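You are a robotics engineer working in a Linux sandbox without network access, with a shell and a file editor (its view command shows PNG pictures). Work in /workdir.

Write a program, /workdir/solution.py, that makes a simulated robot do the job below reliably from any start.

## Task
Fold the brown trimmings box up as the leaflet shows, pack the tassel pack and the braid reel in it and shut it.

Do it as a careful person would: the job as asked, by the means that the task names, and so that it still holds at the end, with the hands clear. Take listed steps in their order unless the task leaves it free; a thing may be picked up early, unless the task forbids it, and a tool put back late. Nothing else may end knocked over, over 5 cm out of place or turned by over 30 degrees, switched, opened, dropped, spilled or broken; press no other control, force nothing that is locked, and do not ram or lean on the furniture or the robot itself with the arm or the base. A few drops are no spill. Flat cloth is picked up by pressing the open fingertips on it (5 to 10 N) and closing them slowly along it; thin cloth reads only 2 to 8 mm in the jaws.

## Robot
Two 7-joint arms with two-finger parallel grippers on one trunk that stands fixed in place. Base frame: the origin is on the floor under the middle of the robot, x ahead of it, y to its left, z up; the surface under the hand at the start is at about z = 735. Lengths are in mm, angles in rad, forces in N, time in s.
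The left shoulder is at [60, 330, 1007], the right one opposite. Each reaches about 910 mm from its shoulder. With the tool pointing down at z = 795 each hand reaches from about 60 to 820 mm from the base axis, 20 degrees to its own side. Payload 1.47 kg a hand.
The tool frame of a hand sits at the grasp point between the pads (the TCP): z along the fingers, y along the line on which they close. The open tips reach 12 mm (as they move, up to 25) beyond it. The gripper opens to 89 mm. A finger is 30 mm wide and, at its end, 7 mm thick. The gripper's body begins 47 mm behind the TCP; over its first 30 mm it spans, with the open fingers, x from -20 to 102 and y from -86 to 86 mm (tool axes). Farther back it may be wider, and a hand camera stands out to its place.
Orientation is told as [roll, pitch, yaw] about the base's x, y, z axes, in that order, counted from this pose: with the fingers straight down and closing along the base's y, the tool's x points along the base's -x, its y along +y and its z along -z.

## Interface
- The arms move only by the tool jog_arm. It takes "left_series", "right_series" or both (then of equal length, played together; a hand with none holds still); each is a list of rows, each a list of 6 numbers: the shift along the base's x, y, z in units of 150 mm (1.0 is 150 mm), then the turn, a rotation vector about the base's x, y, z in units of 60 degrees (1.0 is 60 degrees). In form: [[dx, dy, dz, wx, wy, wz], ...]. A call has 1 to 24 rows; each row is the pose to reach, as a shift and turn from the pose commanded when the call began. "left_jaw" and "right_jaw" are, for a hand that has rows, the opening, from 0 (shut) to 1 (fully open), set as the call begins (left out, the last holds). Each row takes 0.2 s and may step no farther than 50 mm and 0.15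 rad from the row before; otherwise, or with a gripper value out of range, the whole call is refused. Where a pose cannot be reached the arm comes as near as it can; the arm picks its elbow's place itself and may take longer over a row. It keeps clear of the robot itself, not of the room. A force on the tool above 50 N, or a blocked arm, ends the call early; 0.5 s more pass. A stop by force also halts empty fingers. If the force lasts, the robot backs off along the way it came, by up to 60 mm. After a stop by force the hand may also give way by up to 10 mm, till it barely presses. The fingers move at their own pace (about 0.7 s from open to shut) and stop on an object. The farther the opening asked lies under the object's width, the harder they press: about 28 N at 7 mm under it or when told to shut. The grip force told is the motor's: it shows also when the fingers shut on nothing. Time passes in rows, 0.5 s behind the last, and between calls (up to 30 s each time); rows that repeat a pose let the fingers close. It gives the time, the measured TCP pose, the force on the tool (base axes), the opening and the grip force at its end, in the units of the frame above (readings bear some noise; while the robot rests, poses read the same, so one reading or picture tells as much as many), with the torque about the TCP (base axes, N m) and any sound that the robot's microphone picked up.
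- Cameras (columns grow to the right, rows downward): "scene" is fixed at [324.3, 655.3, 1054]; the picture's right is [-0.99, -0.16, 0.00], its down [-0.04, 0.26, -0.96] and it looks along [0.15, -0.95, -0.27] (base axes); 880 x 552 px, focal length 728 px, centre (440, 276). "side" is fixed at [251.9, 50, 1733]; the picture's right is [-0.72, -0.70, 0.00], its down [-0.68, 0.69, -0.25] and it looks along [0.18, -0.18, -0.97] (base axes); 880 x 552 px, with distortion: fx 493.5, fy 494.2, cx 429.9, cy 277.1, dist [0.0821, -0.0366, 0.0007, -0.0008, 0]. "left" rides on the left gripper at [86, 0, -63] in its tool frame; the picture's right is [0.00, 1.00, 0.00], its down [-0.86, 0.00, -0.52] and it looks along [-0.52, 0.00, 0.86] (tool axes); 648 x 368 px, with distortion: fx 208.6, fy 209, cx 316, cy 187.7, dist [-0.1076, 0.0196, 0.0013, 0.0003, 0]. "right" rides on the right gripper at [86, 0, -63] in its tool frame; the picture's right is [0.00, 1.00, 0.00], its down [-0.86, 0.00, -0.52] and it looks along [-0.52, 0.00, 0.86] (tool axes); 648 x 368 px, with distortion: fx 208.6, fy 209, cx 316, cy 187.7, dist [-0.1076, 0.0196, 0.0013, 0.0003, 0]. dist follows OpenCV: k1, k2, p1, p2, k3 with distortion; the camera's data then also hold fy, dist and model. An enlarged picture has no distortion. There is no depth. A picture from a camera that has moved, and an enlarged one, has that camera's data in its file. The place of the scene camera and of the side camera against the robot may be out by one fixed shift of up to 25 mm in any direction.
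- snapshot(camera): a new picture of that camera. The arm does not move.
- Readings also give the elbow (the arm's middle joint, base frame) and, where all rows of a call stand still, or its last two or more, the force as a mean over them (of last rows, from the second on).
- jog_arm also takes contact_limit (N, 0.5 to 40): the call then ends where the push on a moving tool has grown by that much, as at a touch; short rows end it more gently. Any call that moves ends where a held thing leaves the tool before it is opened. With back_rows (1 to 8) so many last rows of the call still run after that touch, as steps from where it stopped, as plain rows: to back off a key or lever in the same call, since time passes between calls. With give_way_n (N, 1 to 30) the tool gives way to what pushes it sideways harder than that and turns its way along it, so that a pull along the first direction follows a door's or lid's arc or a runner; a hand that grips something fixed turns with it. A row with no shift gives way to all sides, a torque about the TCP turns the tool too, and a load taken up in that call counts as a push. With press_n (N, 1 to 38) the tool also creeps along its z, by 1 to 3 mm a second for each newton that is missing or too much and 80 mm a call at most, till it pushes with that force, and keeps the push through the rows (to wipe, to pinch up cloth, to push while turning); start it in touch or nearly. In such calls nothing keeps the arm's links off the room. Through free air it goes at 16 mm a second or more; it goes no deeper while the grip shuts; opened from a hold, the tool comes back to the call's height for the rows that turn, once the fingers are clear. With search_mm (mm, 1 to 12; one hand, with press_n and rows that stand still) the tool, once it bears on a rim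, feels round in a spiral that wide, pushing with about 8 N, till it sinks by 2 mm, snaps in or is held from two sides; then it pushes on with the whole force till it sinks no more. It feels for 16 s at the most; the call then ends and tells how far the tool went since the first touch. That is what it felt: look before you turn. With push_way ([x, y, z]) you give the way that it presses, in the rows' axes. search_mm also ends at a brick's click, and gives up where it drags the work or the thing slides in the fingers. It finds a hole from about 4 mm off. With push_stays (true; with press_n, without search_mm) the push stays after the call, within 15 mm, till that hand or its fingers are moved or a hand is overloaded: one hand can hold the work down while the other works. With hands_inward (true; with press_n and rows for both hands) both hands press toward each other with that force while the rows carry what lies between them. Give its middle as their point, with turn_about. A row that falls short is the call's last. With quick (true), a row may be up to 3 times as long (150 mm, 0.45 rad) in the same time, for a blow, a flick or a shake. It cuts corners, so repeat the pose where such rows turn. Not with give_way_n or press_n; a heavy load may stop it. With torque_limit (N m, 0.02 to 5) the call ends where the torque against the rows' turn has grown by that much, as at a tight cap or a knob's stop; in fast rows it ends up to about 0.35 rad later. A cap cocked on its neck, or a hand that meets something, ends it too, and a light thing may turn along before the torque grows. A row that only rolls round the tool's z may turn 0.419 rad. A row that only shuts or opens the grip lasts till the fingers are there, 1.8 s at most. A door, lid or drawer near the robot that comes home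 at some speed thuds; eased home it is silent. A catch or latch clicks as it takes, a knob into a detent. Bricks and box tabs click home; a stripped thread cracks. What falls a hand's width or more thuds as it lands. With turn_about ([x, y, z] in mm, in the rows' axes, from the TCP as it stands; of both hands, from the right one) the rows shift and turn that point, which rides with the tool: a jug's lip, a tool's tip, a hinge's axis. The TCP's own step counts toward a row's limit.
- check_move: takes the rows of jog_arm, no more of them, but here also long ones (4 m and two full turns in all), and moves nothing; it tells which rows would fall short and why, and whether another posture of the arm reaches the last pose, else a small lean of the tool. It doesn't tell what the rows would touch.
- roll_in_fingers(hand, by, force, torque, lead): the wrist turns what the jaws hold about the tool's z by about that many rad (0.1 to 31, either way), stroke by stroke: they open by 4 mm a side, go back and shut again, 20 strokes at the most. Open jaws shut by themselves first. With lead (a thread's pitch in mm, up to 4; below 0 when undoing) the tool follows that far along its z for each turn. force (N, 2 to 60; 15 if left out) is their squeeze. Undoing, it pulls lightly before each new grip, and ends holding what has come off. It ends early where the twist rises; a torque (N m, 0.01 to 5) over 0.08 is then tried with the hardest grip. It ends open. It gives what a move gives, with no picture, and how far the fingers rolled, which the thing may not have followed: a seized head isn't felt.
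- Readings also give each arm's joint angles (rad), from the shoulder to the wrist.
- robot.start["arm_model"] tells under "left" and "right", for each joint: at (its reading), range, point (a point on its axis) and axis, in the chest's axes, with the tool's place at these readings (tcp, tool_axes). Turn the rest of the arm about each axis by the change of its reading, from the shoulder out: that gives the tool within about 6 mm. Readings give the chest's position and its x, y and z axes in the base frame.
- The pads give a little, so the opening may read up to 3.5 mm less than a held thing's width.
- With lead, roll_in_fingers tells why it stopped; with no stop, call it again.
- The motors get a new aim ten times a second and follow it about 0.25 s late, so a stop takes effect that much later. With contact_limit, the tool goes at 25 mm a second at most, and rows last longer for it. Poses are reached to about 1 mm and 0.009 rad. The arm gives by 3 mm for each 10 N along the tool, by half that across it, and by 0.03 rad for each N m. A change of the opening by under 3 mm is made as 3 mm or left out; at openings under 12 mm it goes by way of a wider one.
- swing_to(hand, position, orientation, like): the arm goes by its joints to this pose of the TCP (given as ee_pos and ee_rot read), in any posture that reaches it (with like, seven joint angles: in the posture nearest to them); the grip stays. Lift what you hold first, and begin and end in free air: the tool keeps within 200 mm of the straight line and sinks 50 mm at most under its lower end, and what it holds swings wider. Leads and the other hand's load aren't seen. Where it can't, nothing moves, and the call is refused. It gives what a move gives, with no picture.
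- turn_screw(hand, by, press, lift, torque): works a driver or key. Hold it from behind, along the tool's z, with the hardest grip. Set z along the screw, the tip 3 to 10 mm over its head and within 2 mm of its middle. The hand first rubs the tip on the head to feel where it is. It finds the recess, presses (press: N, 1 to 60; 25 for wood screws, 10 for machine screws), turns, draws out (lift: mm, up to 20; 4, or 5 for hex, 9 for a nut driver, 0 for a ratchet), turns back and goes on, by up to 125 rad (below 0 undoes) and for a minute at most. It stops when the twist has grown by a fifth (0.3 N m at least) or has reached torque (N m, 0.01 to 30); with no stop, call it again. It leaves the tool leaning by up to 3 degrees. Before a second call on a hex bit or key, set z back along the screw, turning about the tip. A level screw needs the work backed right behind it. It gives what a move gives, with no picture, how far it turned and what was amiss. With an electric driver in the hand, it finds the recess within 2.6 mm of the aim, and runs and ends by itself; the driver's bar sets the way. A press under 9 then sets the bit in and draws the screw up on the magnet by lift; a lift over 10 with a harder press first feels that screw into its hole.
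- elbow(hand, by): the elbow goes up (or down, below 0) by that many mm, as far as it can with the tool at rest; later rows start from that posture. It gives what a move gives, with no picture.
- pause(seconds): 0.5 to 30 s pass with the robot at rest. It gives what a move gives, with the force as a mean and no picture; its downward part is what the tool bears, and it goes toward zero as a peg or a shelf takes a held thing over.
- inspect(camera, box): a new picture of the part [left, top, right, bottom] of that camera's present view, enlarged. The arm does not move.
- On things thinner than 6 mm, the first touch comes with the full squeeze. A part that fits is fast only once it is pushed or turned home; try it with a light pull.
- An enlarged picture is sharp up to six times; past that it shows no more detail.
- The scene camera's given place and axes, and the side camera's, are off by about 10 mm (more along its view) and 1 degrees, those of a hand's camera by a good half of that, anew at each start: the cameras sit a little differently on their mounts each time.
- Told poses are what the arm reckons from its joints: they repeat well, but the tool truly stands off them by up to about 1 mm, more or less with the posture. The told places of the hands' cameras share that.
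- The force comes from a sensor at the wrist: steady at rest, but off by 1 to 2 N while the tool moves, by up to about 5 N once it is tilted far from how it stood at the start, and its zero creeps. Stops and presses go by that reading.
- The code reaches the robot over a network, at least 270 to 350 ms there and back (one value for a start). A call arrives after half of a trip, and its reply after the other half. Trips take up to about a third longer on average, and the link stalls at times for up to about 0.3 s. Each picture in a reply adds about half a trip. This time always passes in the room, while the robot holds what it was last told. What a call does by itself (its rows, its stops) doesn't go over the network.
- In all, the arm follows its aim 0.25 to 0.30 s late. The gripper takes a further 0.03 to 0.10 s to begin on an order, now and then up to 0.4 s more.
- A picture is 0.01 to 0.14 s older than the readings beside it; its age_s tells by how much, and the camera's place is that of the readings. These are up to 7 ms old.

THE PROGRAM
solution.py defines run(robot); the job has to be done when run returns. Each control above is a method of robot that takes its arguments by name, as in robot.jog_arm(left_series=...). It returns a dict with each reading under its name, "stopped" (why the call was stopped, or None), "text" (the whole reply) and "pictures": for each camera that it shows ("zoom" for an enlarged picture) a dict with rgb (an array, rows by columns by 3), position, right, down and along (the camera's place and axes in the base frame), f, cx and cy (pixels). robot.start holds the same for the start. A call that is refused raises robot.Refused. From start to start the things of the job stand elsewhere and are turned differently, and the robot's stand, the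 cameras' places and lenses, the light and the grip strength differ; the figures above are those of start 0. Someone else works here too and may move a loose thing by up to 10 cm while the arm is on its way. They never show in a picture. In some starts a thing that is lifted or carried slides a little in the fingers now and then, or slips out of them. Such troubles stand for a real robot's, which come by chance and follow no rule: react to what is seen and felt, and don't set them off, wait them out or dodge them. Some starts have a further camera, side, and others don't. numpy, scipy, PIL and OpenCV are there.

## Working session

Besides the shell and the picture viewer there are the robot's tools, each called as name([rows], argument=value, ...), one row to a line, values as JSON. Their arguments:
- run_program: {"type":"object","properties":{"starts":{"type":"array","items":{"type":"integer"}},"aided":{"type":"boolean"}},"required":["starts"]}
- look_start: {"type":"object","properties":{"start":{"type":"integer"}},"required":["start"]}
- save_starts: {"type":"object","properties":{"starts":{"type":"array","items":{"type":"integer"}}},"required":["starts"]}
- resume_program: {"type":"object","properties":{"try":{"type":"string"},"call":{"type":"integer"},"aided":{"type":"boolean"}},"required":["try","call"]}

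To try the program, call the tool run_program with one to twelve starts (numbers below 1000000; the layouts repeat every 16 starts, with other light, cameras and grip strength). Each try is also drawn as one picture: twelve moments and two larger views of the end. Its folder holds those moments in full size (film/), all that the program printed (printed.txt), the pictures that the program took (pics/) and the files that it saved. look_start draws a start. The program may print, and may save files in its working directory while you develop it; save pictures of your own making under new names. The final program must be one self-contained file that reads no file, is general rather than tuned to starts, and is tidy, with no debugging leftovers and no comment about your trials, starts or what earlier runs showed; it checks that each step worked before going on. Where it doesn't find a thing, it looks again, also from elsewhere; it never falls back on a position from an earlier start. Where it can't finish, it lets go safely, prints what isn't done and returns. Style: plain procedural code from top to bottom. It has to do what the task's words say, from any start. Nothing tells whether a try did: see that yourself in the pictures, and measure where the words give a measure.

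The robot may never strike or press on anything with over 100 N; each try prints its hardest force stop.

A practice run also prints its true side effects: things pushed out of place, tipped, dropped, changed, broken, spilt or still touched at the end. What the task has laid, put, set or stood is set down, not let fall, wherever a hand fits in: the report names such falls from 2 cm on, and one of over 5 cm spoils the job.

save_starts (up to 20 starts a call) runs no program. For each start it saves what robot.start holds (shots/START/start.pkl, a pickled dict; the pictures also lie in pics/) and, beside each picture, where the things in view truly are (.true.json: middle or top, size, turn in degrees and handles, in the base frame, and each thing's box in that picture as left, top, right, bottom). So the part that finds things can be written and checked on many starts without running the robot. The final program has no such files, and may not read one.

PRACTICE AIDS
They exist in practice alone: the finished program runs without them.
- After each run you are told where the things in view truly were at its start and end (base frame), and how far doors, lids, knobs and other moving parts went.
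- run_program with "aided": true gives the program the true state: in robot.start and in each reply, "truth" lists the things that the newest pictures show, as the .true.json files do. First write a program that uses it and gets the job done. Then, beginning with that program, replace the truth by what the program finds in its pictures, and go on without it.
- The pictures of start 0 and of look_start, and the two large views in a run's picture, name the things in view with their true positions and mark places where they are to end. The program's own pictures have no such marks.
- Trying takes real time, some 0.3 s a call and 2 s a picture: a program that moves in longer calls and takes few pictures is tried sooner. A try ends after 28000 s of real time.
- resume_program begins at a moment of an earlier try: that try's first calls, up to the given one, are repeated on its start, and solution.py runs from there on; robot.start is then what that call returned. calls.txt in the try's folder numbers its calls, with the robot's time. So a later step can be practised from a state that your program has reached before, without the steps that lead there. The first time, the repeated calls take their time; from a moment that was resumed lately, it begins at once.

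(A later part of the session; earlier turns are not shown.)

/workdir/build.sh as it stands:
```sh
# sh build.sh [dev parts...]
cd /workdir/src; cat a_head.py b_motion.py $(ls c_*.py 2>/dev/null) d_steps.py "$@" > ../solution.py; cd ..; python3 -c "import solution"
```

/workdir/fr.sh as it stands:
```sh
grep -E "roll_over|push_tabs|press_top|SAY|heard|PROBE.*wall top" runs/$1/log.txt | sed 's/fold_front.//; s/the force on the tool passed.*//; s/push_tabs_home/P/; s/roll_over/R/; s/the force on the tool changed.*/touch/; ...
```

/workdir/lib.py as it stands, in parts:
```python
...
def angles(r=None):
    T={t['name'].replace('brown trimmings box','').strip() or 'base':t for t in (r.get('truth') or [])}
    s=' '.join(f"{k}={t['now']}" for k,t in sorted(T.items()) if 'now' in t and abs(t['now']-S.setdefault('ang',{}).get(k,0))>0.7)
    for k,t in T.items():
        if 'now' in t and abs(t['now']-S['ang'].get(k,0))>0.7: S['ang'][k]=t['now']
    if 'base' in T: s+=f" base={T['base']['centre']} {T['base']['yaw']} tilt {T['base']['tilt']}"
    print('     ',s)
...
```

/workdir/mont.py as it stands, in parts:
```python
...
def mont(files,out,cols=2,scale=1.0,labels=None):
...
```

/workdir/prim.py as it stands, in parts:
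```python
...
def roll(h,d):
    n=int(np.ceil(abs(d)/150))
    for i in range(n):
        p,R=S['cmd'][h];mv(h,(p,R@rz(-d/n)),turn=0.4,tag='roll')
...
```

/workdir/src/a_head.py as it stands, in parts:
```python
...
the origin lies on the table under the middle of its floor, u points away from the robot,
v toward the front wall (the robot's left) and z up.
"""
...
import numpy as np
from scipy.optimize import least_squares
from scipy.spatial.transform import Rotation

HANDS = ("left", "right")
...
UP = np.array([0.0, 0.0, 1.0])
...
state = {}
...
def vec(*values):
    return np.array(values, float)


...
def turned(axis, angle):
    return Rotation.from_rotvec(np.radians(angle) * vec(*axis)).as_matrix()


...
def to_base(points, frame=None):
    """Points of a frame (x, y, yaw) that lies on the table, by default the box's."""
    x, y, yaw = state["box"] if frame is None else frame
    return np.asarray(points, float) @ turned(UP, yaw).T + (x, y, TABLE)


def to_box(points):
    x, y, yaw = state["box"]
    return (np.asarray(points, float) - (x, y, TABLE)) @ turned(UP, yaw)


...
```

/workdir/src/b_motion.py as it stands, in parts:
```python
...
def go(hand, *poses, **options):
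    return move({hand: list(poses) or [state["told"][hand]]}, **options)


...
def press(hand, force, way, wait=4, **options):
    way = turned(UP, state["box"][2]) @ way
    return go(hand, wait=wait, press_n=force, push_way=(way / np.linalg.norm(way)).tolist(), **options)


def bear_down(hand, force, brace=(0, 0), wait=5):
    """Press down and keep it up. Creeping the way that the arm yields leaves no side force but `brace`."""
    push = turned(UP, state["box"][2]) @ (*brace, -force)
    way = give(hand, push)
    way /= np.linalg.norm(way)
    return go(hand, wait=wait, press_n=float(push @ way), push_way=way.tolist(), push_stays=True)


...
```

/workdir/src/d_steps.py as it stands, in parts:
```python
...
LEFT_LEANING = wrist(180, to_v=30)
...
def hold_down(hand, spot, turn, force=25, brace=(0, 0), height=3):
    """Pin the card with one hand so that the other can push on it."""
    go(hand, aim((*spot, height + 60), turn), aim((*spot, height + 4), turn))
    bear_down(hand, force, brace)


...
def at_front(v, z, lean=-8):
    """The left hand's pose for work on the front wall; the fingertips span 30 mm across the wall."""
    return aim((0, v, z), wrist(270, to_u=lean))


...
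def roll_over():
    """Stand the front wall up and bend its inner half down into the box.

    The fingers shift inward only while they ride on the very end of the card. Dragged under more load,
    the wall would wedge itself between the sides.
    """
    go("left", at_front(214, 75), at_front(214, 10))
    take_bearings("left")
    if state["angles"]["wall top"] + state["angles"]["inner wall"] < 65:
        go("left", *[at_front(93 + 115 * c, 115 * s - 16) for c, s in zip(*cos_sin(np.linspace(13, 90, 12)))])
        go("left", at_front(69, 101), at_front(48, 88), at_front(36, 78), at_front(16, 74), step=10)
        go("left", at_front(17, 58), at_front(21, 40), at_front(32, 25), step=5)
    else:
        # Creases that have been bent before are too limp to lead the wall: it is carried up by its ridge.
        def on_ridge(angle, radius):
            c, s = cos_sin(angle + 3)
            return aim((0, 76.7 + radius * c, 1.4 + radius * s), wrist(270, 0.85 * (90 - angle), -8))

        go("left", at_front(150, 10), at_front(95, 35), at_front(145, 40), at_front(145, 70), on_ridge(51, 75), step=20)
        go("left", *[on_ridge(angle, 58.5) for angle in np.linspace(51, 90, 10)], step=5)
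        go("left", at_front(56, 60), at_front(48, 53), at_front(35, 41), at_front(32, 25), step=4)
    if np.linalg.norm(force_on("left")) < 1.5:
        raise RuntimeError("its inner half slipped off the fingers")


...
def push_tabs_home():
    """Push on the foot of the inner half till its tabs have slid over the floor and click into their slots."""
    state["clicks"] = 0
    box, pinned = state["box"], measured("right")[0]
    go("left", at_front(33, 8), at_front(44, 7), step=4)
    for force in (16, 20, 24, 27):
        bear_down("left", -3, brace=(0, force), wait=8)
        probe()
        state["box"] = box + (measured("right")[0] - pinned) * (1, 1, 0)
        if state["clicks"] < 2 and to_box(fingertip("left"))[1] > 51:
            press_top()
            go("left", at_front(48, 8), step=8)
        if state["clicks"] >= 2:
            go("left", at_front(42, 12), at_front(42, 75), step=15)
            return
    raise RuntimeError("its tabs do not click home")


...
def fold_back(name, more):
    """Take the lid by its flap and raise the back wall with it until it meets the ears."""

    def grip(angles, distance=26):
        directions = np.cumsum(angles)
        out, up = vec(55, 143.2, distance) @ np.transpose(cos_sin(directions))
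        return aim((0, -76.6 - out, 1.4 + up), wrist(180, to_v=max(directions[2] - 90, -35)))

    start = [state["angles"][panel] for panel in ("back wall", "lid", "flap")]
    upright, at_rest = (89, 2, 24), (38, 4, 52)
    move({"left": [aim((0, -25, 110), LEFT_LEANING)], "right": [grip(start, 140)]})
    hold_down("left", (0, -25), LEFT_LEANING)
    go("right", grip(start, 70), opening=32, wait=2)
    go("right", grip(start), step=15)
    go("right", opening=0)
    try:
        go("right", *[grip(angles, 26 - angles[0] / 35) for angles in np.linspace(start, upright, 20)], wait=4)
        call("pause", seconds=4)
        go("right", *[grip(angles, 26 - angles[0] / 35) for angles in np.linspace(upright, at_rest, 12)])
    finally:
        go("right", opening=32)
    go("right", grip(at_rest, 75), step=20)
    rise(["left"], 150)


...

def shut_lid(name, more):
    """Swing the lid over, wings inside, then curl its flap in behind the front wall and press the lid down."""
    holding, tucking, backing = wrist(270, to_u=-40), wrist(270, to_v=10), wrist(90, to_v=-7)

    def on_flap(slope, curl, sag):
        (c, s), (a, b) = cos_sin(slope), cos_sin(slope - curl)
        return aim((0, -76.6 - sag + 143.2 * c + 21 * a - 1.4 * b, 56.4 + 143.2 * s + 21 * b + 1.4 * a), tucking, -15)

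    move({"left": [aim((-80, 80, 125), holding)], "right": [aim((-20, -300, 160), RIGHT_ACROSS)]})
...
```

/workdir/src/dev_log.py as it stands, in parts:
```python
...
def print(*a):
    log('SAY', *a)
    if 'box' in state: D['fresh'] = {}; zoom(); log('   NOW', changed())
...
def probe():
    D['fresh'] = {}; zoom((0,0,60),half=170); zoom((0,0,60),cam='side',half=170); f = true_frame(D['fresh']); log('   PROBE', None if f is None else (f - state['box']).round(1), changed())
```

```bash
cd /workdir
python3 - <<'E'
s=open('src/d_steps.py').read()
s=s.replace('''    go("left", at_front(33, 8), at_front(44, 7), step=4)
    for force in (16, 20, 24, 27):
        bear_down("left", -3, brace=(0, force), wait=8)
''','''    go("left", at_front(33, 8), at_front(48, 7), step=4)
    for force in (21, 24, 27, 27):
        press("left", force, vec(0, 1, 0.15), wait=8)
''')
s=s.replace('hold_down("left", (0, -25), LEFT_LEANING)','hold_down("left", (0, -25), LEFT_LEANING, force=15)')
a=s.index('def shut_lid'); s=s[:a]+s[a:].replace('    probe()\n','')
open('src/d_steps.py','w').write(s)
E
cat > ds.py <<'E'
import pickle,glob,cv2,numpy as np,os
def load(f):
    d=pickle.load(open(f,'rb')); d['pic']['rgb']=cv2.imdecode(d['pic']['rgb'],1); d['file']=f; return d
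def looks(run):
    out=[]
    for t in sorted(glob.glob(f'runs/{run}/t[0-9]*.pkl')):
        n=int(t[-7:-4]); T=pickle.load(open(t,'rb'))
        fs=[f'runs/{run}/p{k:03d}.pkl' for k in (n,n+1)]
        if all(os.path.exists(f) for f in fs): T['n']=n; T['files']=fs; out.append(T)
    return out
E
python3 - <<'E'
from ds import *; from mont import mont
L=looks('035_start37'); print([l['n'] for l in L])
ims=[load(f)['pic']['rgb'][...,::-1].copy() for l in [L[i] for i in (0,1,2,5,8,11)] for f in l['files']]
mont(ims,'v/a.png',2,1.0)
d=load(L[0]['files'][0]); print({k:v for k,v in d['pic'].items() if k!='rgb'})
E
```

```text
[4, 12, 18, 38, 51, 71, 84, 97, 112, 128, 141, 151, 185, 206, 226, 247, 265, 270, 283, 302, 318, 351]
{'position': array([ 535.9,  128.6, 1091.4]), 'right': array([-0.004 , -1.    ,  0.0017]), 'down': array([-0.8579,  0.0043,  0.5138]), 'along': array([-5.138e-01,  7.000e-04, -8.579e-01]), 'f': 208.6, 'cx': 316.0, 'cy': 187.7, 'fy': 209.0, 'dist': array([-0.1076,  0.0196,  0.0013,  0.0003,  0.    ]), 'model': 'radial', 'age_s': 0.029}
```

View /workdir/v/a.png

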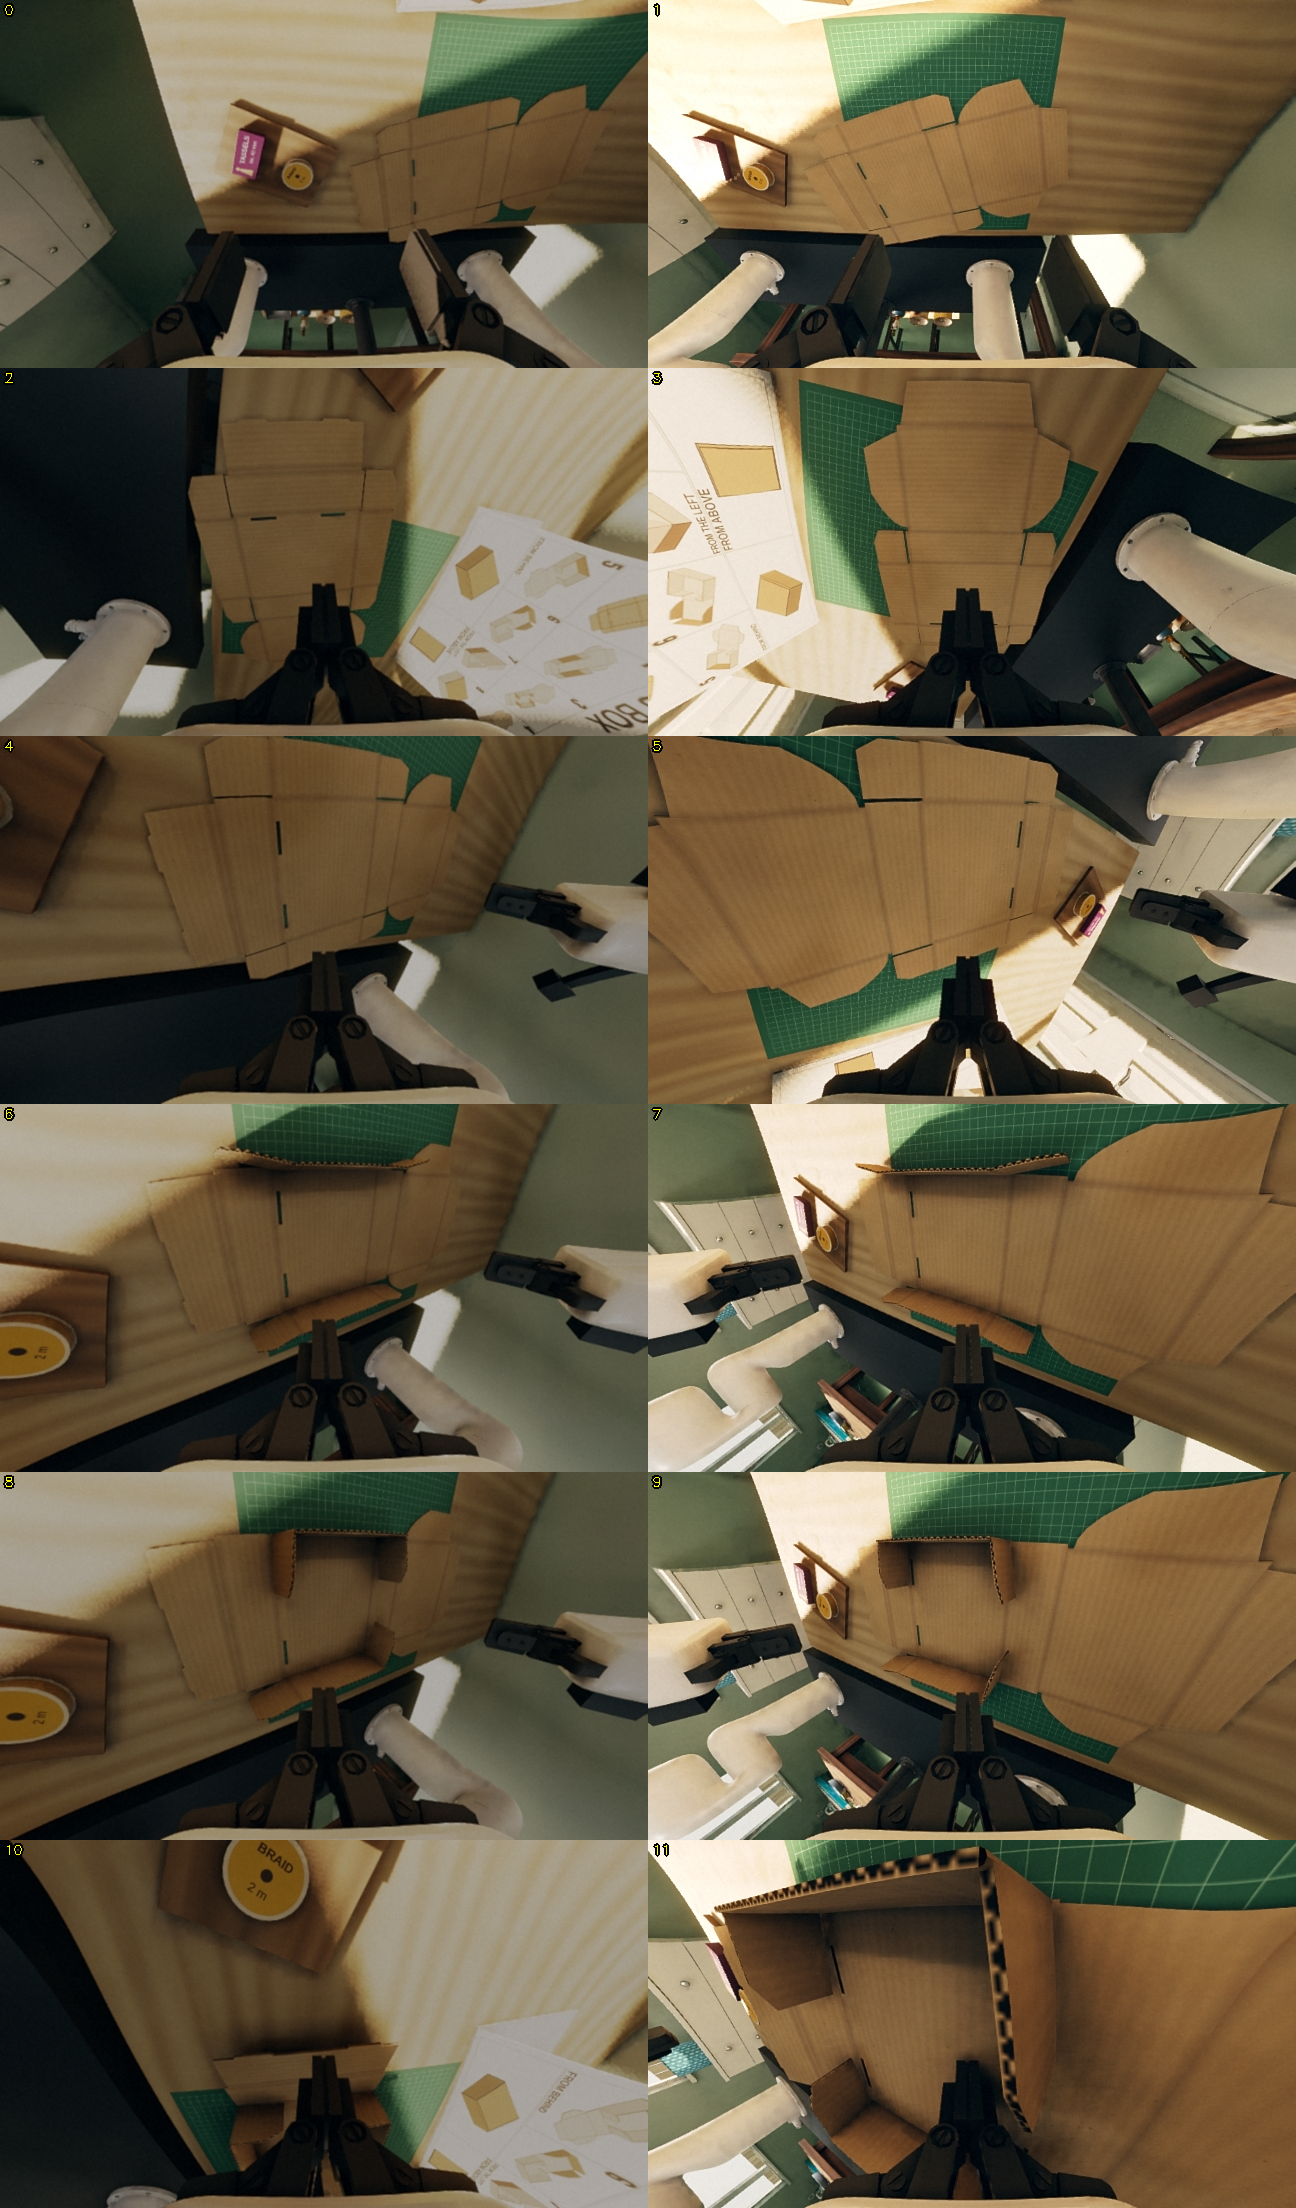

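```bash
cd /workdir; for d in runs/02[6-9]_* runs/03*_*; do echo $d $(grep LOOK $d/log.txt | head -3 | sed 's/.*\[\(.*\)\].*/\1|/' | tr -s ' ' | tr '\n' ' ') $(grep THING $d/log.txt | awk '{print $2,$4,$5}' | tr -d '(,' | sed 's/\.0//g;s/tassel/T/;s/braid/B/' | awk '!s[$0]++' | tr '\n' ';'); done | cut -c6-200; python3 - <<'E'
from ds import *
import glob
for r in sorted(glob.glob('runs/0[23]*')):
    L=looks(r[5:])
    if L: 
        c=load(L[0]['files'][0])['pic']; print(r[5:],len(L),c['rgb'].shape[:2],c['f'],c.get('dist',[0])[0],end=' | ')
E
```

```text
026_start0 483.8 -311.6 5.8| 483.7 -311.7 5.6| 483.8 -311.7 5.7| {'T 445 173;
026_start14 532.2 -237. 0.7| 532. -237. 0.7| 532.1 -237. 0.7| {'T 514 132;
026_start5 333.9 -139. 15.2| 334. -139. 15.1| 333.9 -139. 15.2| {'T 401 252;
027_start0 483.8 -311.6 5.8| 483.7 -311.7 5.6| 483.8 -311.7 5.7| {'T 445 173;
027_start14 532.2 -237. 0.7| 532. -237. 0.7| 532.1 -237. 0.7| {'T 514 132;{'T 488 220;{'T 516 -158;
027_start5 333.9 -139. 15.2| 334. -139. 15.1| 333.9 -138.9 14.9| {'T 401 252;{'T 387 -180;
028_start0
029_start0 483.8 -311.6 5.8| 483.7 -311.7 5.6| 483.8 -311.7 5.7| {'T 445 173;
029_start14 532.2 -237. 0.7| 532. -237. 0.7| 532.1 -237. 0.7| {'T 514 132;
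029_start6 410.4 -179.4 34.3| 410.3 -179.3 34.4| 410.4 -179.3 34.4| {'T 372 194;
029_start8 360.4 -148.4 -4.1| 360.3 -148.4 -4.1| 360.4 -148.4 -4.1| {'T 472 211;
029_start9 429.7 -73. -14. | 429.7 -73. -14. | 429.6 -73. -14. | {'T 522 256;
030_start8 405.4 -106.6 1. | 405.4 -106.6 1. | 415.2 -98. 7.5|
031_start8
032_start17 443. -253.4 -13.6| 443. -253.4 -13.6| 443. -253.4 -13.6| T 501 98;B 417 143;T 460 -167;B 460 -108;
032_start21 333.9 -139. 15.2| 334. -139. 15.1| 333.9 -139. 15.2| T 401 252;B 360 166;T 388 -180;B 387 -119;
032_start30 532.2 -237. 0.7| 532. -237. 0.7| 532.1 -237. 0.7| T 514 132;B 482 43;
032_start31 337.1 -110. 8.2| 337. -110. 8.2| 337. -110. 8.2| T 381 287;B 476 284;
033_start19 395. -239. 14.5| 395. -239. 14.4| 394.9 -239.1 14.4| T 330 106;B 425 114;
033_start38 410.4 -179.4 34.3| 410.3 -179.3 34.4| 410.4 -179.3 34.4| T 372 194;B 456 238;T 435 -183;B 435 -123;T 433 -160;
033_start46 532.2 -237. 0.7| 532. -237. 0.7| 532.1 -237. 0.7| T 514 132;B 482 43;T 516 -163;B 516 -103;
033_start47 337.1 -109.9 8.4| 337. -110. 8.2| 337.1 -110. 8.2| T 381 287;B 476 284;T 390 -141;B 409 300;B 389 -82;
034_start18 489.4 -171.6 0.3| 489.3 -171.7 0.4| 489.4 -171.7 0.4| T 478 175;B 387 204;
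034_start24 360.4 -148.4 -4.1| 360.3 -148.4 -4.1| 360.4 -148.4 -4.1| T 472 211;B 391 262;
034_start35 395.2 -239. 14.5| 395. -239. 14.4| 395.2 -239. 14.5| T 330 106;B 425 114;
034_start37 333.9 -139. 15.2| 334. -139. 15.1| 333.9 -138.9 14.9| T 401 252;B 360 166;
035_start18 489.4 -171.6 0.3| 489.3 -171.7 0.4| 489.4 -171.7 0.4| T 478 175;B 387 204;T 489 -150;B 491 -92;
035_start24 360.4 -148.4 -4.1| 360.3 -148.4 -4.1| 360.4 -148.4 -4.1| T 472 211;B 391 262;T 407 -169;B 410 -109;
035_start35 395.2 -239. 14.5| 395. -239. 14.4| 395.2 -239. 14.5| T 330 106;B 425 114;T 428 -195;B 429 -135;
035_start37 333.9 -139. 15.2| 334. -139. 15.1| 333.9 -138.9 14.9| T 401 252;B 360 166;T 386 -192;B 386 -132;
029_start0 15 (368, 648) 208.6 -0.1076 | 029_start14 16 (368, 648) 208.6 -0.1076 | 029_start6 15 (368, 648) 208.6 -0.1076 | 029_start8 14 (368, 648) 208.6 -0.1076 | 029_start9 14 (368, 648) 208.6 -0.1076 | 030_start8 3 (368, 648) 208.6 -0.1076 | 032_start17 21 (368, 648) 208.6 -0.1076 | 032_start21 21 (368, 648) 208.6 -0.1076 | 032_start30 13 (368, 648) 208.6 -0.1076 | 032_start31 13 (368, 648) 208.6 -0.1076 | 033_start19 15 (368, 648) 208.6 -0.1076 | 033_start38 22 (368, 648) 208.6 -0.1076 | 033_start46 21 (368, 648) 208.6 -0.1076 | 033_start47 20 (368, 648) 208.6 -0.1076 | 034_start18 20 (368, 648) 208.6 -0.1076 | 034_start24 15 (368, 648) 208.6 -0.1076 | 034_start35 14 (368, 648) 208.6 -0.1076 | 034_start37 19 (368, 648) 208.6 -0.1076 | 035_start18 21 (368, 648) 208.6 -0.1076 | 035_start24 20 (368, 648) 208.6 -0.1076 | 035_start35 21 (368, 648) 208.6 -0.1076 | 035_start37 22 (368, 648) 208.6 -0.1076 | 
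```

```bash
cd /workdir; cat > src/c_vision.py <<'E'
# ---------------------------------------------------------------- a model of the box

def both_halves(*half):
    return [*half, *[(-u, v) for u, v in half[::-1]]]


def lay_out_panels():
    """For each panel: the panel it hangs on, the way out from its crease, and its outline, which ends in the crease."""
    panels = {
        "floor": (None, (0, 1), both_halves((91.5, -76.6), (91.5, 76.7))),
        "front wall": ("floor", (0, 1), both_halves((92.9, 76.7), (92.9, 131.7))),
        "wall top": ("front wall", (0, 1), both_halves((89, 131.7), (89, 138.4))),
        "inner wall": ("wall top", (0, 1), both_halves((89, 138.4), (86, 191.8), (67, 191.8), (67, 194.8),
                                                       (33.5, 194.8), (33.5, 191.8))),
        "back wall": ("floor", (0, -1), both_halves((91.7, -76.6), (91.7, -131.6))),
        "lid": ("back wall", (0, -1), both_halves((87, -131.6), (87, -274.8))),
        "flap": ("lid", (0, -1), both_halves((82.9, -274.8), (71, -323))),
    }
    side = vec((91.5, -73.2), (146.8, -73.2), (146.8, 73.2), (91.5, 73.2))
    ear = vec((145, 73.2), (145, 114), (135.2, 133.7), (95, 133.7), (95, 73.2))
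    wing = vec((87, -139), (97, -141), (107.5, -147.5), (118, -160), (134.8, -190), (134.8, -252), (87, -269))
    for where, sign in (("far", 1), ("near", -1)):
        panels[where + " side"] = ("floor", (sign, 0), side * (sign, 1))
        panels[where + " front ear"] = (where + " side", (0, 1), ear * (sign, 1))
        panels[where + " back ear"] = (where + " side", (0, -1), ear * (sign, -1))
        panels[where + " wing"] = ("lid", (sign, 0), wing * (sign, 1))
    return panels


def draw_blank():
    """A map of the flat blank, a pixel to the mm, that holds each panel's number."""
    blank = np.full((2 * BLANK_REACH, 2 * BLANK_REACH), 255, np.uint8)
    for number, (_, _, outline) in enumerate(PANELS.values()):
        cv2.fillPoly(blank, [np.round(np.add(outline, BLANK_REACH)).astype(np.int32)], number)
    return blank


def panel_at(points):
    cells = np.clip(np.round(points[:, :2]) + BLANK_REACH, 0, 2 * BLANK_REACH - 1).astype(int)
    return BLANK[cells[:, 1], cells[:, 0]]


def dashes(outline, height):
    """Short strokes along a closed outline, each as a pair of points."""
    strokes = []
    for start, end in zip(vec(*outline), np.roll(outline, -1, axis=0)):
        length = np.linalg.norm(end - start)
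        for along in np.linspace(2, length - 2, int(length / 4)):
            strokes.append([(*(start + (end - start) * (along + more) / length), height) for more in (0, 1)])
    return np.reshape(strokes, (-1, 2, 3))


def cut_edges(name):
    """Strokes along both rims of a panel's cut edges; the floor has only those of its slots."""
    if name == "floor":
        slot = vec((32, 68), (68.8, 68), (68.8, 72.4), (32, 72.4))
        return np.concatenate([dashes(slot * (sign, 1), THICKNESS) for sign in (1, -1)])
    strokes = np.concatenate([dashes(PANELS[name][2], height) for height in (0, THICKNESS)])
    aside = 1.6 * np.cross(strokes[:, 1] - strokes[:, 0], UP)
    return strokes[(panel_at(strokes[:, 0] + aside) == 255) | (panel_at(strokes[:, 0] - aside) == 255)]


THICKNESS = 2.8
BLANK_REACH = 340
PANELS = lay_out_panels()
BLANK = draw_blank()
EDGES = {name: cut_edges(name) for name in PANELS}


def folded(angles):
    """The turn and the shift that take each panel from the flat blank to its place."""
    places = {None: (np.eye(3), np.zeros(3))}
    for name, (parent, out, outline) in PANELS.items():
        turn, shift = places[parent]
        crease, fold = vec(*outline[0], THICKNESS / 2), turned(np.cross((*out, 0), UP), angles[name])
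        places[name] = turn @ fold, shift + turn @ (crease - fold @ crease)
    return places


def edges_in_sight(view, box, angles, names):
    """The strokes of these panels that no card hides from a view, in the box's frame."""
    places, eye = folded(angles), to_box(camera_of(view)[0], box)
    strokes = np.concatenate([EDGES[name] @ places[name][0].T + places[name][1] for name in names])
    for number, name in enumerate(PANELS):
        turn, shift = places[name]
        points, origin = (strokes[:, 0] - shift) @ turn, (eye - shift) @ turn
        face = THICKNESS if origin[2] > THICKNESS / 2 else 0
        with np.errstate(divide="ignore", invalid="ignore"):
            part = np.nan_to_num((face - points[:, 2]) / (origin[2] - points[:, 2]), posinf=2, neginf=2)
        hidden = (part > 1e-4) & (part < 1) & (panel_at(points + part[:, None] * (origin - points)) == number)
        strokes = strokes[~hidden]
    return strokes


# ---------------------------------------------------------------- seeing

def camera_of(view, mount=None):
    """The place and the axes of a view's camera, with the error of its mount (a shift and a turn) taken out."""
    mount = state["mounts"][view["hand"]] if mount is None else mount
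    axes = vec(view["right"], view["down"], view["along"])
    return view["position"] + mount[:3] @ axes, Rotation.from_rotvec(np.radians(mount[3:])).as_matrix() @ axes


def project(view, points, mount=None):
    """The pixels of points in the base frame, as complex numbers."""
    position, axes = camera_of(view, mount)
    x, y, depth = np.moveaxis(((points - position) @ axes.T).astype(np.float32), -1, 0)
    depth = np.maximum(depth, 0.4 * np.hypot(x, y))
    x, y = x / depth, y / depth
    k1, k2, p1, p2, k3 = map(float, view["dist"])
    square = x * x + y * y
    scale = 1 + square * (k1 + square * (k2 + square * k3)) + 2 * (p1 * y + p2 * x)
    return view["cx"] + view["f"] * (x * scale + p2 * square) + 1j * (view["cy"] + view["fy"] * (y * scale + p1 * square))


def blurred(image, sigma):
    return cv2.GaussianBlur(image, (0, 0), sigma)


def sample(image, pixels):
    places = np.atleast_2d(pixels).astype(np.complex64)
    values = cv2.remap(image, places.real.copy(), places.imag.copy(), cv2.INTER_LINEAR)
    return values.reshape(pixels.shape + image.shape[2:])


def add_edge_maps(view, tool):
    """Each pixel's edge as a vector at twice its angle, of length 1 if it is clear, and whether the mat shows there."""
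    rgb = blurred(view["rgb"].astype(np.float32), 0.7)
    light = blurred(rgb.mean(2), 3) + 25
    across, down = (cv2.Scharr(rgb, cv2.CV_32F, *order) / 32 / light[..., None] for order in ((1, 0), (0, 1)))
    edges = np.dstack([(down ** 2 - across ** 2).mean(2), -2 * (across * down).mean(2)])
    strength = (down ** 2 + across ** 2).mean(2)
    edges /= (cv2.dilate(strength, np.ones((3, 3))) + FAINT ** 2)[..., None]
    green = (rgb[..., 0] + 6 < 0.9 * rgb[..., 1]).astype(np.uint8)
    mat = cv2.erode(cv2.morphologyEx(green, cv2.MORPH_CLOSE, np.ones((5, 5))), np.ones((5, 5)))
    fingers = vec(*[(15, y, z) for y, z in both_halves((11, 31), (16, -8), (32, -16), (65, -34), (95, -50), (95, -80))])
    outline = project(view, tool[0] + fingers @ tool[1].T)
    covered = cv2.fillPoly(np.zeros_like(mat), [np.c_[outline.real, outline.imag].astype(np.int32)], 1)
    edges[(mat | covered) > 0] = 0
    view["edges"] = edges
    for name, sigma in (("fine", 0.8), ("coarse", 2.5)):
        view[name] = np.dstack([(blurred(edges, sigma) - blurred(edges, 4 * sigma)) * (1 + sigma), blurred(np.float32(mat > covered), sigma)])
    return view


FAINT = 0.015


def agreement(view, strokes, scale="fine"):
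    """How well each stroke lies on an edge that runs its way. Strokes on the bare mat count against."""
    pixels = project(view, strokes)
    run = pixels[..., 1] - pixels[..., 0]
    doubled = (run / (abs(run) + 1e-6)) ** 2
    seen = sample(view[scale], pixels[..., 0])
    return (seen[..., 0] * doubled.real + seen[..., 1] * doubled.imag - 0.5 * seen[..., 2]) * np.minimum(abs(run), 1)


def settle(views, box, angles, names, calibrate=False):
    """Pull the model onto the nearest edges; with `calibrate` the cameras' mounts may give, too."""
    values = np.r_[box, state["mounts"]["left"], state["mounts"]["right"]]
    leeway = vec(100, 100, 30, *[5, 5, 7, 0.5, 0.5, 0.5] * 2)
    free = len(values) if calibrate else 3
    strokes = [edges_in_sight(view, box, angles, names) for view in views]

    def pixels_of(view, points, values):
        return project(view, to_base(points, values[:3]), values[3:9] if view["hand"] == "left" else values[9:])

    for width in np.repeat((5, 3.5, 2.5, 1.8, 1.2), 6 if calibrate else 3):
        slopes, misses = [np.diag(2 / leeway)[:free, :free]], [(2 * np.r_[box - values[:3], -values[3:]] / leeway)[:free]]
        for view, points in zip(views, strokes):
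            pixels, ahead = pixels_of(view, points, values).T
            run = (ahead - pixels) / (abs(ahead - pixels) + 1e-6)
            offsets = width * np.linspace(-2.5, 2.5, 25)
            seen = sample(view["edges"], pixels[:, None] + 1j * run[:, None] * offsets) @ (1, 1j) * run[:, None].conj() ** 2
            pull = np.maximum(seen.real - abs(seen.imag), 0) ** 2 * np.exp(-0.5 * (offsets / width) ** 2)
            weight = np.sqrt(pull.max(1) * np.minimum(abs(ahead - pixels), 1))
            moves = [pixels_of(view, points[:, 0], values + 0.1 * step) - pixels for step in np.eye(len(values))[:free]]
            slopes.append((10 * weight * (moves * run.conj()).imag).T)
            misses.append(weight * (pull @ offsets) / (pull.sum(1) + 1e-9))
        values[:free] += np.linalg.lstsq(np.concatenate(slopes), np.concatenate(misses), rcond=None)[0]
    state["mounts"] = {"left": values[3:9], "right": values[9:]}
    return values[:3]


def fit_of(views, box, angles, names):
    return sum(agreement(view, to_base(edges_in_sight(view, box, angles, names), box)).sum() for view in views)


def search(views, around, reach, turn, angles, names):
    """The pose near another at which the model fits best, and how well it fits there."""
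    steps = np.arange(-reach, reach + 1, 8)
    shifts = np.stack(np.meshgrid(steps, steps, [0], indexing="ij"), -1).reshape(-1, 1, 1, 3)
    yaws = np.arange(-turn, turn + 1, 3)
    fits = np.zeros((len(yaws), len(steps), len(steps)))
    for view in views:
        strokes = edges_in_sight(view, around, angles, names)
        strokes = strokes[::len(strokes) // 120 + 1]
        for row, yaw in zip(fits, yaws):
            row += agreement(view, to_base(strokes, around + (0, 0, yaw)) + shifts, "coarse").sum(1).reshape(row.shape)
    peaks = np.argwhere(fits == maximum_filter(fits, 5))
    peaks = peaks[np.argsort(-fits[tuple(peaks.T)])[:5]]
    guesses = [around] + [around + (steps[x], steps[y], yaws[yaw]) for yaw, x, y in peaks]
    poses = [settle(views, guess, angles, names) for guess in guesses]
    found = [(pose, fit_of(views, pose, angles, names)) for pose in poses]
    state["found"] = found
    return max(found, key=lambda entry: entry[1])


E
python3 - <<'E'
s=open('src/a_head.py').read()
s=s.replace('''def to_box(points):
    x, y, yaw = state["box"]
''','''def to_box(points, frame=None):
    x, y, yaw = state["box"] if frame is None else frame
''').replace('from scipy.optimize import least_squares\n','from scipy.ndimage import maximum_filter\n')
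open('src/a_head.py','w').write(s)
E
cat > vt.py <<'E'
import os; os.environ['OMP_NUM_THREADS']='1'; os.environ['OPENBLAS_NUM_THREADS']='1'
from ds import *; from mont import mont
import time,sys
cv2.setNumThreads(1); np.set_printoptions(suppress=True,precision=1,linewidth=200)
exec(''.join(open('src/'+f).read() for f in ('a_head.py','b_motion.py','c_vision.py')))
RUNS=[r[5:] for r in sorted(glob.glob('runs/0[23]*')) if os.path.exists(r+'/t004.pkl') and r[5:8]!='030']
def reset(): state['mounts']={h:np.zeros(6) for h in HANDS}
def view_of(f):
    d=load(f); v=d['pic']; v['hand']=d['cam']; v['d']=d; return add_edge_maps(v,d['hands'][d['cam']])
def overlay(v,box,ang,names=None,S=2):
    im=cv2.resize(v['rgb'][...,::-1].copy(),None,fx=S,fy=S,interpolation=cv2.INTER_CUBIC)
    for p in project(v,to_base(edges_in_sight(v,box,ang,names or PANELS)[:,0],box)):
        x,y=int(round((p.real+.5)*S-.5)),int(round((p.imag+.5)*S-.5))
        if 0<=x<im.shape[1] and 0<=y<im.shape[0]: im[y,x]=(255,255,0)
    return im
FLAT=dict.fromkeys(PANELS,0.)
E
cat > t1.py <<'E'
from vt import *
M={}
for r in RUNS:
    reset(); L=looks(r); t=time.time()
    V=[view_of(f) for f in L[0]['files']]
    box,fit=search(V,vec(440,-190,0),200,54,FLAT,PANELS)
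    other=max([f for p,f in state['found'] if abs(p-box).max()>12] or [0]); t1=time.time()-t
    V+=[view_of(f) for l in L[1:3] for f in l['files']]
    b2=settle(V,box,FLAT,PANELS,True); M[r]=state['mounts']
    print(r,box-L[0]['box'],round(fit),round(other),'->',b2-L[0]['box'],[round(fit_of([v],b2,FLAT,PANELS)) for v in V],*state['mounts'].values(),round(t1),round(time.time()-t))
pickle.dump(M,open('mounts.pkl','wb'))
E
python3 t1.py 2>&1 | tr -s ' '
```

```text
029_start0 [-7.5 -3.1 1.2] 57 9 -> [ 0. -1. 0.] [113, 113, 106, 103, 153, 159] [-4.4 -4.4 -2.7 -0.2 -0.2 0.4] [ 2.4 -3.1 -5.7 0.5 0.2 -0.1] 4 4
029_start14 [-5.6 -4.6 0.4] 45 43 -> [-1.8 0.5 0.2] [98, 112, 137, 137, 160, 169] [ 6. 0.7 -8.3 0.3 -0.1 -0. ] [-5.1 -0.3 -7.7 -0.3 0.5 -0.1] 5 6
029_start6 [-0.5 -2.9 -0.1] 58 43 -> [1. 0.5 0.3] [130, 121, 128, 107, 128, 132] [ 2.4 -3.2 8.8 0.1 0.3 0.2] [ 5. 1.3 10.4 0.4 -0.1 0.6] 5 6
029_start8 [5.8 9.9 0.2] 115 40 -> [0.9 0.4 0.3] [109, 114, 140, 123, 136, 142] [-2.2 3.8 5.1 0.7 -0.2 -0.3] [ 4.1 4.1 0.5 -0. -0.7 -0.1] 4 4
029_start9 [ 1.6 5.2 -0.2] 112 29 -> [ 0.7 -0.5 0.3] [130, 136, 113, 142, 158, 150] [ 3.6 -3.7 2.8 -0.2 -0.4 -0.1] [ 1.2 0.8 -3.3 0.1 -0.9 0.4] 4 4
032_start17 [-1.2 -5.7 -0.1] 108 29 -> [ 0.8 1.4 -0.4] [113, 137, 117, 123, 117, 153] [-0.9 -0.7 6.8 -0.2 0.3 -0. ] [-2.8 2.5 -6.7 -0.2 0.2 0.2] 4 4
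032_start21 [0.1 6.1 0. ] 150 50 -> [-1.2 0.5 0. ] [130, 100, 122, 135, 133, 144] [-1. 2.9 7.3 -0.2 -0.2 0. ] [ 5. -0.4 4.3 -0.1 -0.2 -0. ] 4 4
032_start30 [ 62.7 -45.7 1.1] 37 27 -> [ 59. -57.3 1.3] [16, 15, -12, -3, -14, -5] [ 4.1 1.9 -10.3 0.1 -0.2 -0. ] [ 4.6 0.7 18.3 -0. -0.6 0.5] 5 6
032_start31 [-2.4 2. 0.1] 112 60 -> [-0. -0.6 0.2] [126, 93, 130, 104, 135, 134] [-3.9 1. 5.6 -0.2 -0.1 0.3] [ 4.9 -1.3 -2.4 -0.4 0.2 0.2] 5 6
033_start19 [4.6 1.2 0. ] 94 31 -> [-0.9 0.1 -0.1] [125, 121, 116, 118, 126, 150] [-3.8 6.8 0.9 0.1 -0.1 -0.1] [ 1.6 1.9 -6.6 0.2 -0.3 -0.1] 4 5
033_start38 [-8.2 -2. 0.3] 123 28 -> [-0.5 -0.4 -0. ] [145, 132, 133, 125, 166, 130] [-3.3 -5.7 -3. -0.2 -0.1 -0.1] [ 2.2 1.2 14.3 -0.3 -0.3 0.3] 4 5
033_start46 [3.2 4.7 0. ] 109 39 -> [-0.4 0.8 0. ] [83, 106, 142, 123, 144, 132] [-1.9 4.1 5.7 -0.4 0.1 -0.1] [ 2.9 -0.2 4.5 0.4 -0.2 -0.2] 4 5
033_start47 [6.5 4.9 0.2] 139 43 -> [ 0.4 -1.3 0.3] [133, 99, 136, 99, 132, 136] [ 5.2 0.5 16.9 0.2 -0.5 0.4] [ 3.1 3.8 2.5 0.3 -0.4 -0. ] 4 5
034_start18 [-6.3 -1.5 0.2] 117 35 -> [0. 1.4 0.1] [151, 130, 138, 139, 165, 169] [-2.9 -6. -3.8 0.1 -0.1 0.2] [-3.6 -0.9 -6.6 0.2 -0.1 -0.4] 4 5
034_start24 [ 2.4 -2.1 0.1] 119 47 -> [-0.4 -0.9 0.2] [101, 100, 116, 105, 121, 136] [ 2.3 -1.7 -1.3 0.5 0.4 0.1] [-3.8 5.7 -5.7 0.1 -0.3 0.1] 4 5
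034_start35 [-2.7 -9.4 1.9] 49 34 -> [-0.2 1.3 -0.1] [136, 141, 129, 110, 151, 139] [-7.5 -5.1 -1.4 -0.1 0.5 -0. ] [-3.2 3.8 6.7 -0.2 -0. 0.1] 4 5
034_start37 [0.7 4.6 0.3] 73 34 -> [-0.1 -0.2 -0.1] [132, 103, 116, 128, 148, 164] [-4. 2.3 -4.5 -0.1 -0.3 -0.4] [-2. 0.1 -7.3 -0.5 -0.3 0.4] 4 4
035_start18 [-7.2 -1.8 0. ] 121 27 -> [-0. 1.5 0.2] [149, 131, 129, 136, 166, 171] [-3.2 -5.5 -3.5 0. -0.2 0.3] [-3.4 -0.8 -6.5 0.2 -0.1 -0.3] 4 4
035_start24 [ 2.4 -2.1 0.1] 119 48 -> [-0.5 -0.8 0.1] [100, 101, 114, 103, 118, 136] [ 2.3 -1.6 -1.2 0.4 0.4 0.1] [-3.6 5.4 -5.7 0.1 -0.3 0.1] 5 5
035_start35 [-2.7 -9.5 1.9] 49 31 -> [-0.2 1.2 -0. ] [137, 138, 129, 112, 150, 139] [-7.6 -5.1 -1. -0.1 0.5 -0. ] [-3.6 3.9 6.8 -0.2 -0.1 0.1] 4 5
035_start37 [0.7 4.6 0.3] 73 34 -> [-0.3 -0.2 -0.1] [133, 103, 109, 127, 145, 162] [-4.3 2.6 -4.3 -0.1 -0.3 -0.4] [-1.7 0.3 -7.4 -0.5 -0.2 0.4] 4 5
```

```bash
cd /workdir; cat > t2.py <<'E'
from vt import *
M=pickle.load(open('mounts.pkl','rb')); r='035_start18'; state['mounts']=M[r]; L=looks(r)
V=[view_of(f) for f in L[2]['files']]; b=settle(V,L[2]['box'],FLAT,PANELS)
mont([overlay(v,b,FLAT,S=3)[:900,300:1750] for v in V],'v/a.png',1)
E
python3 t2.py
```

```text
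(no output)
```

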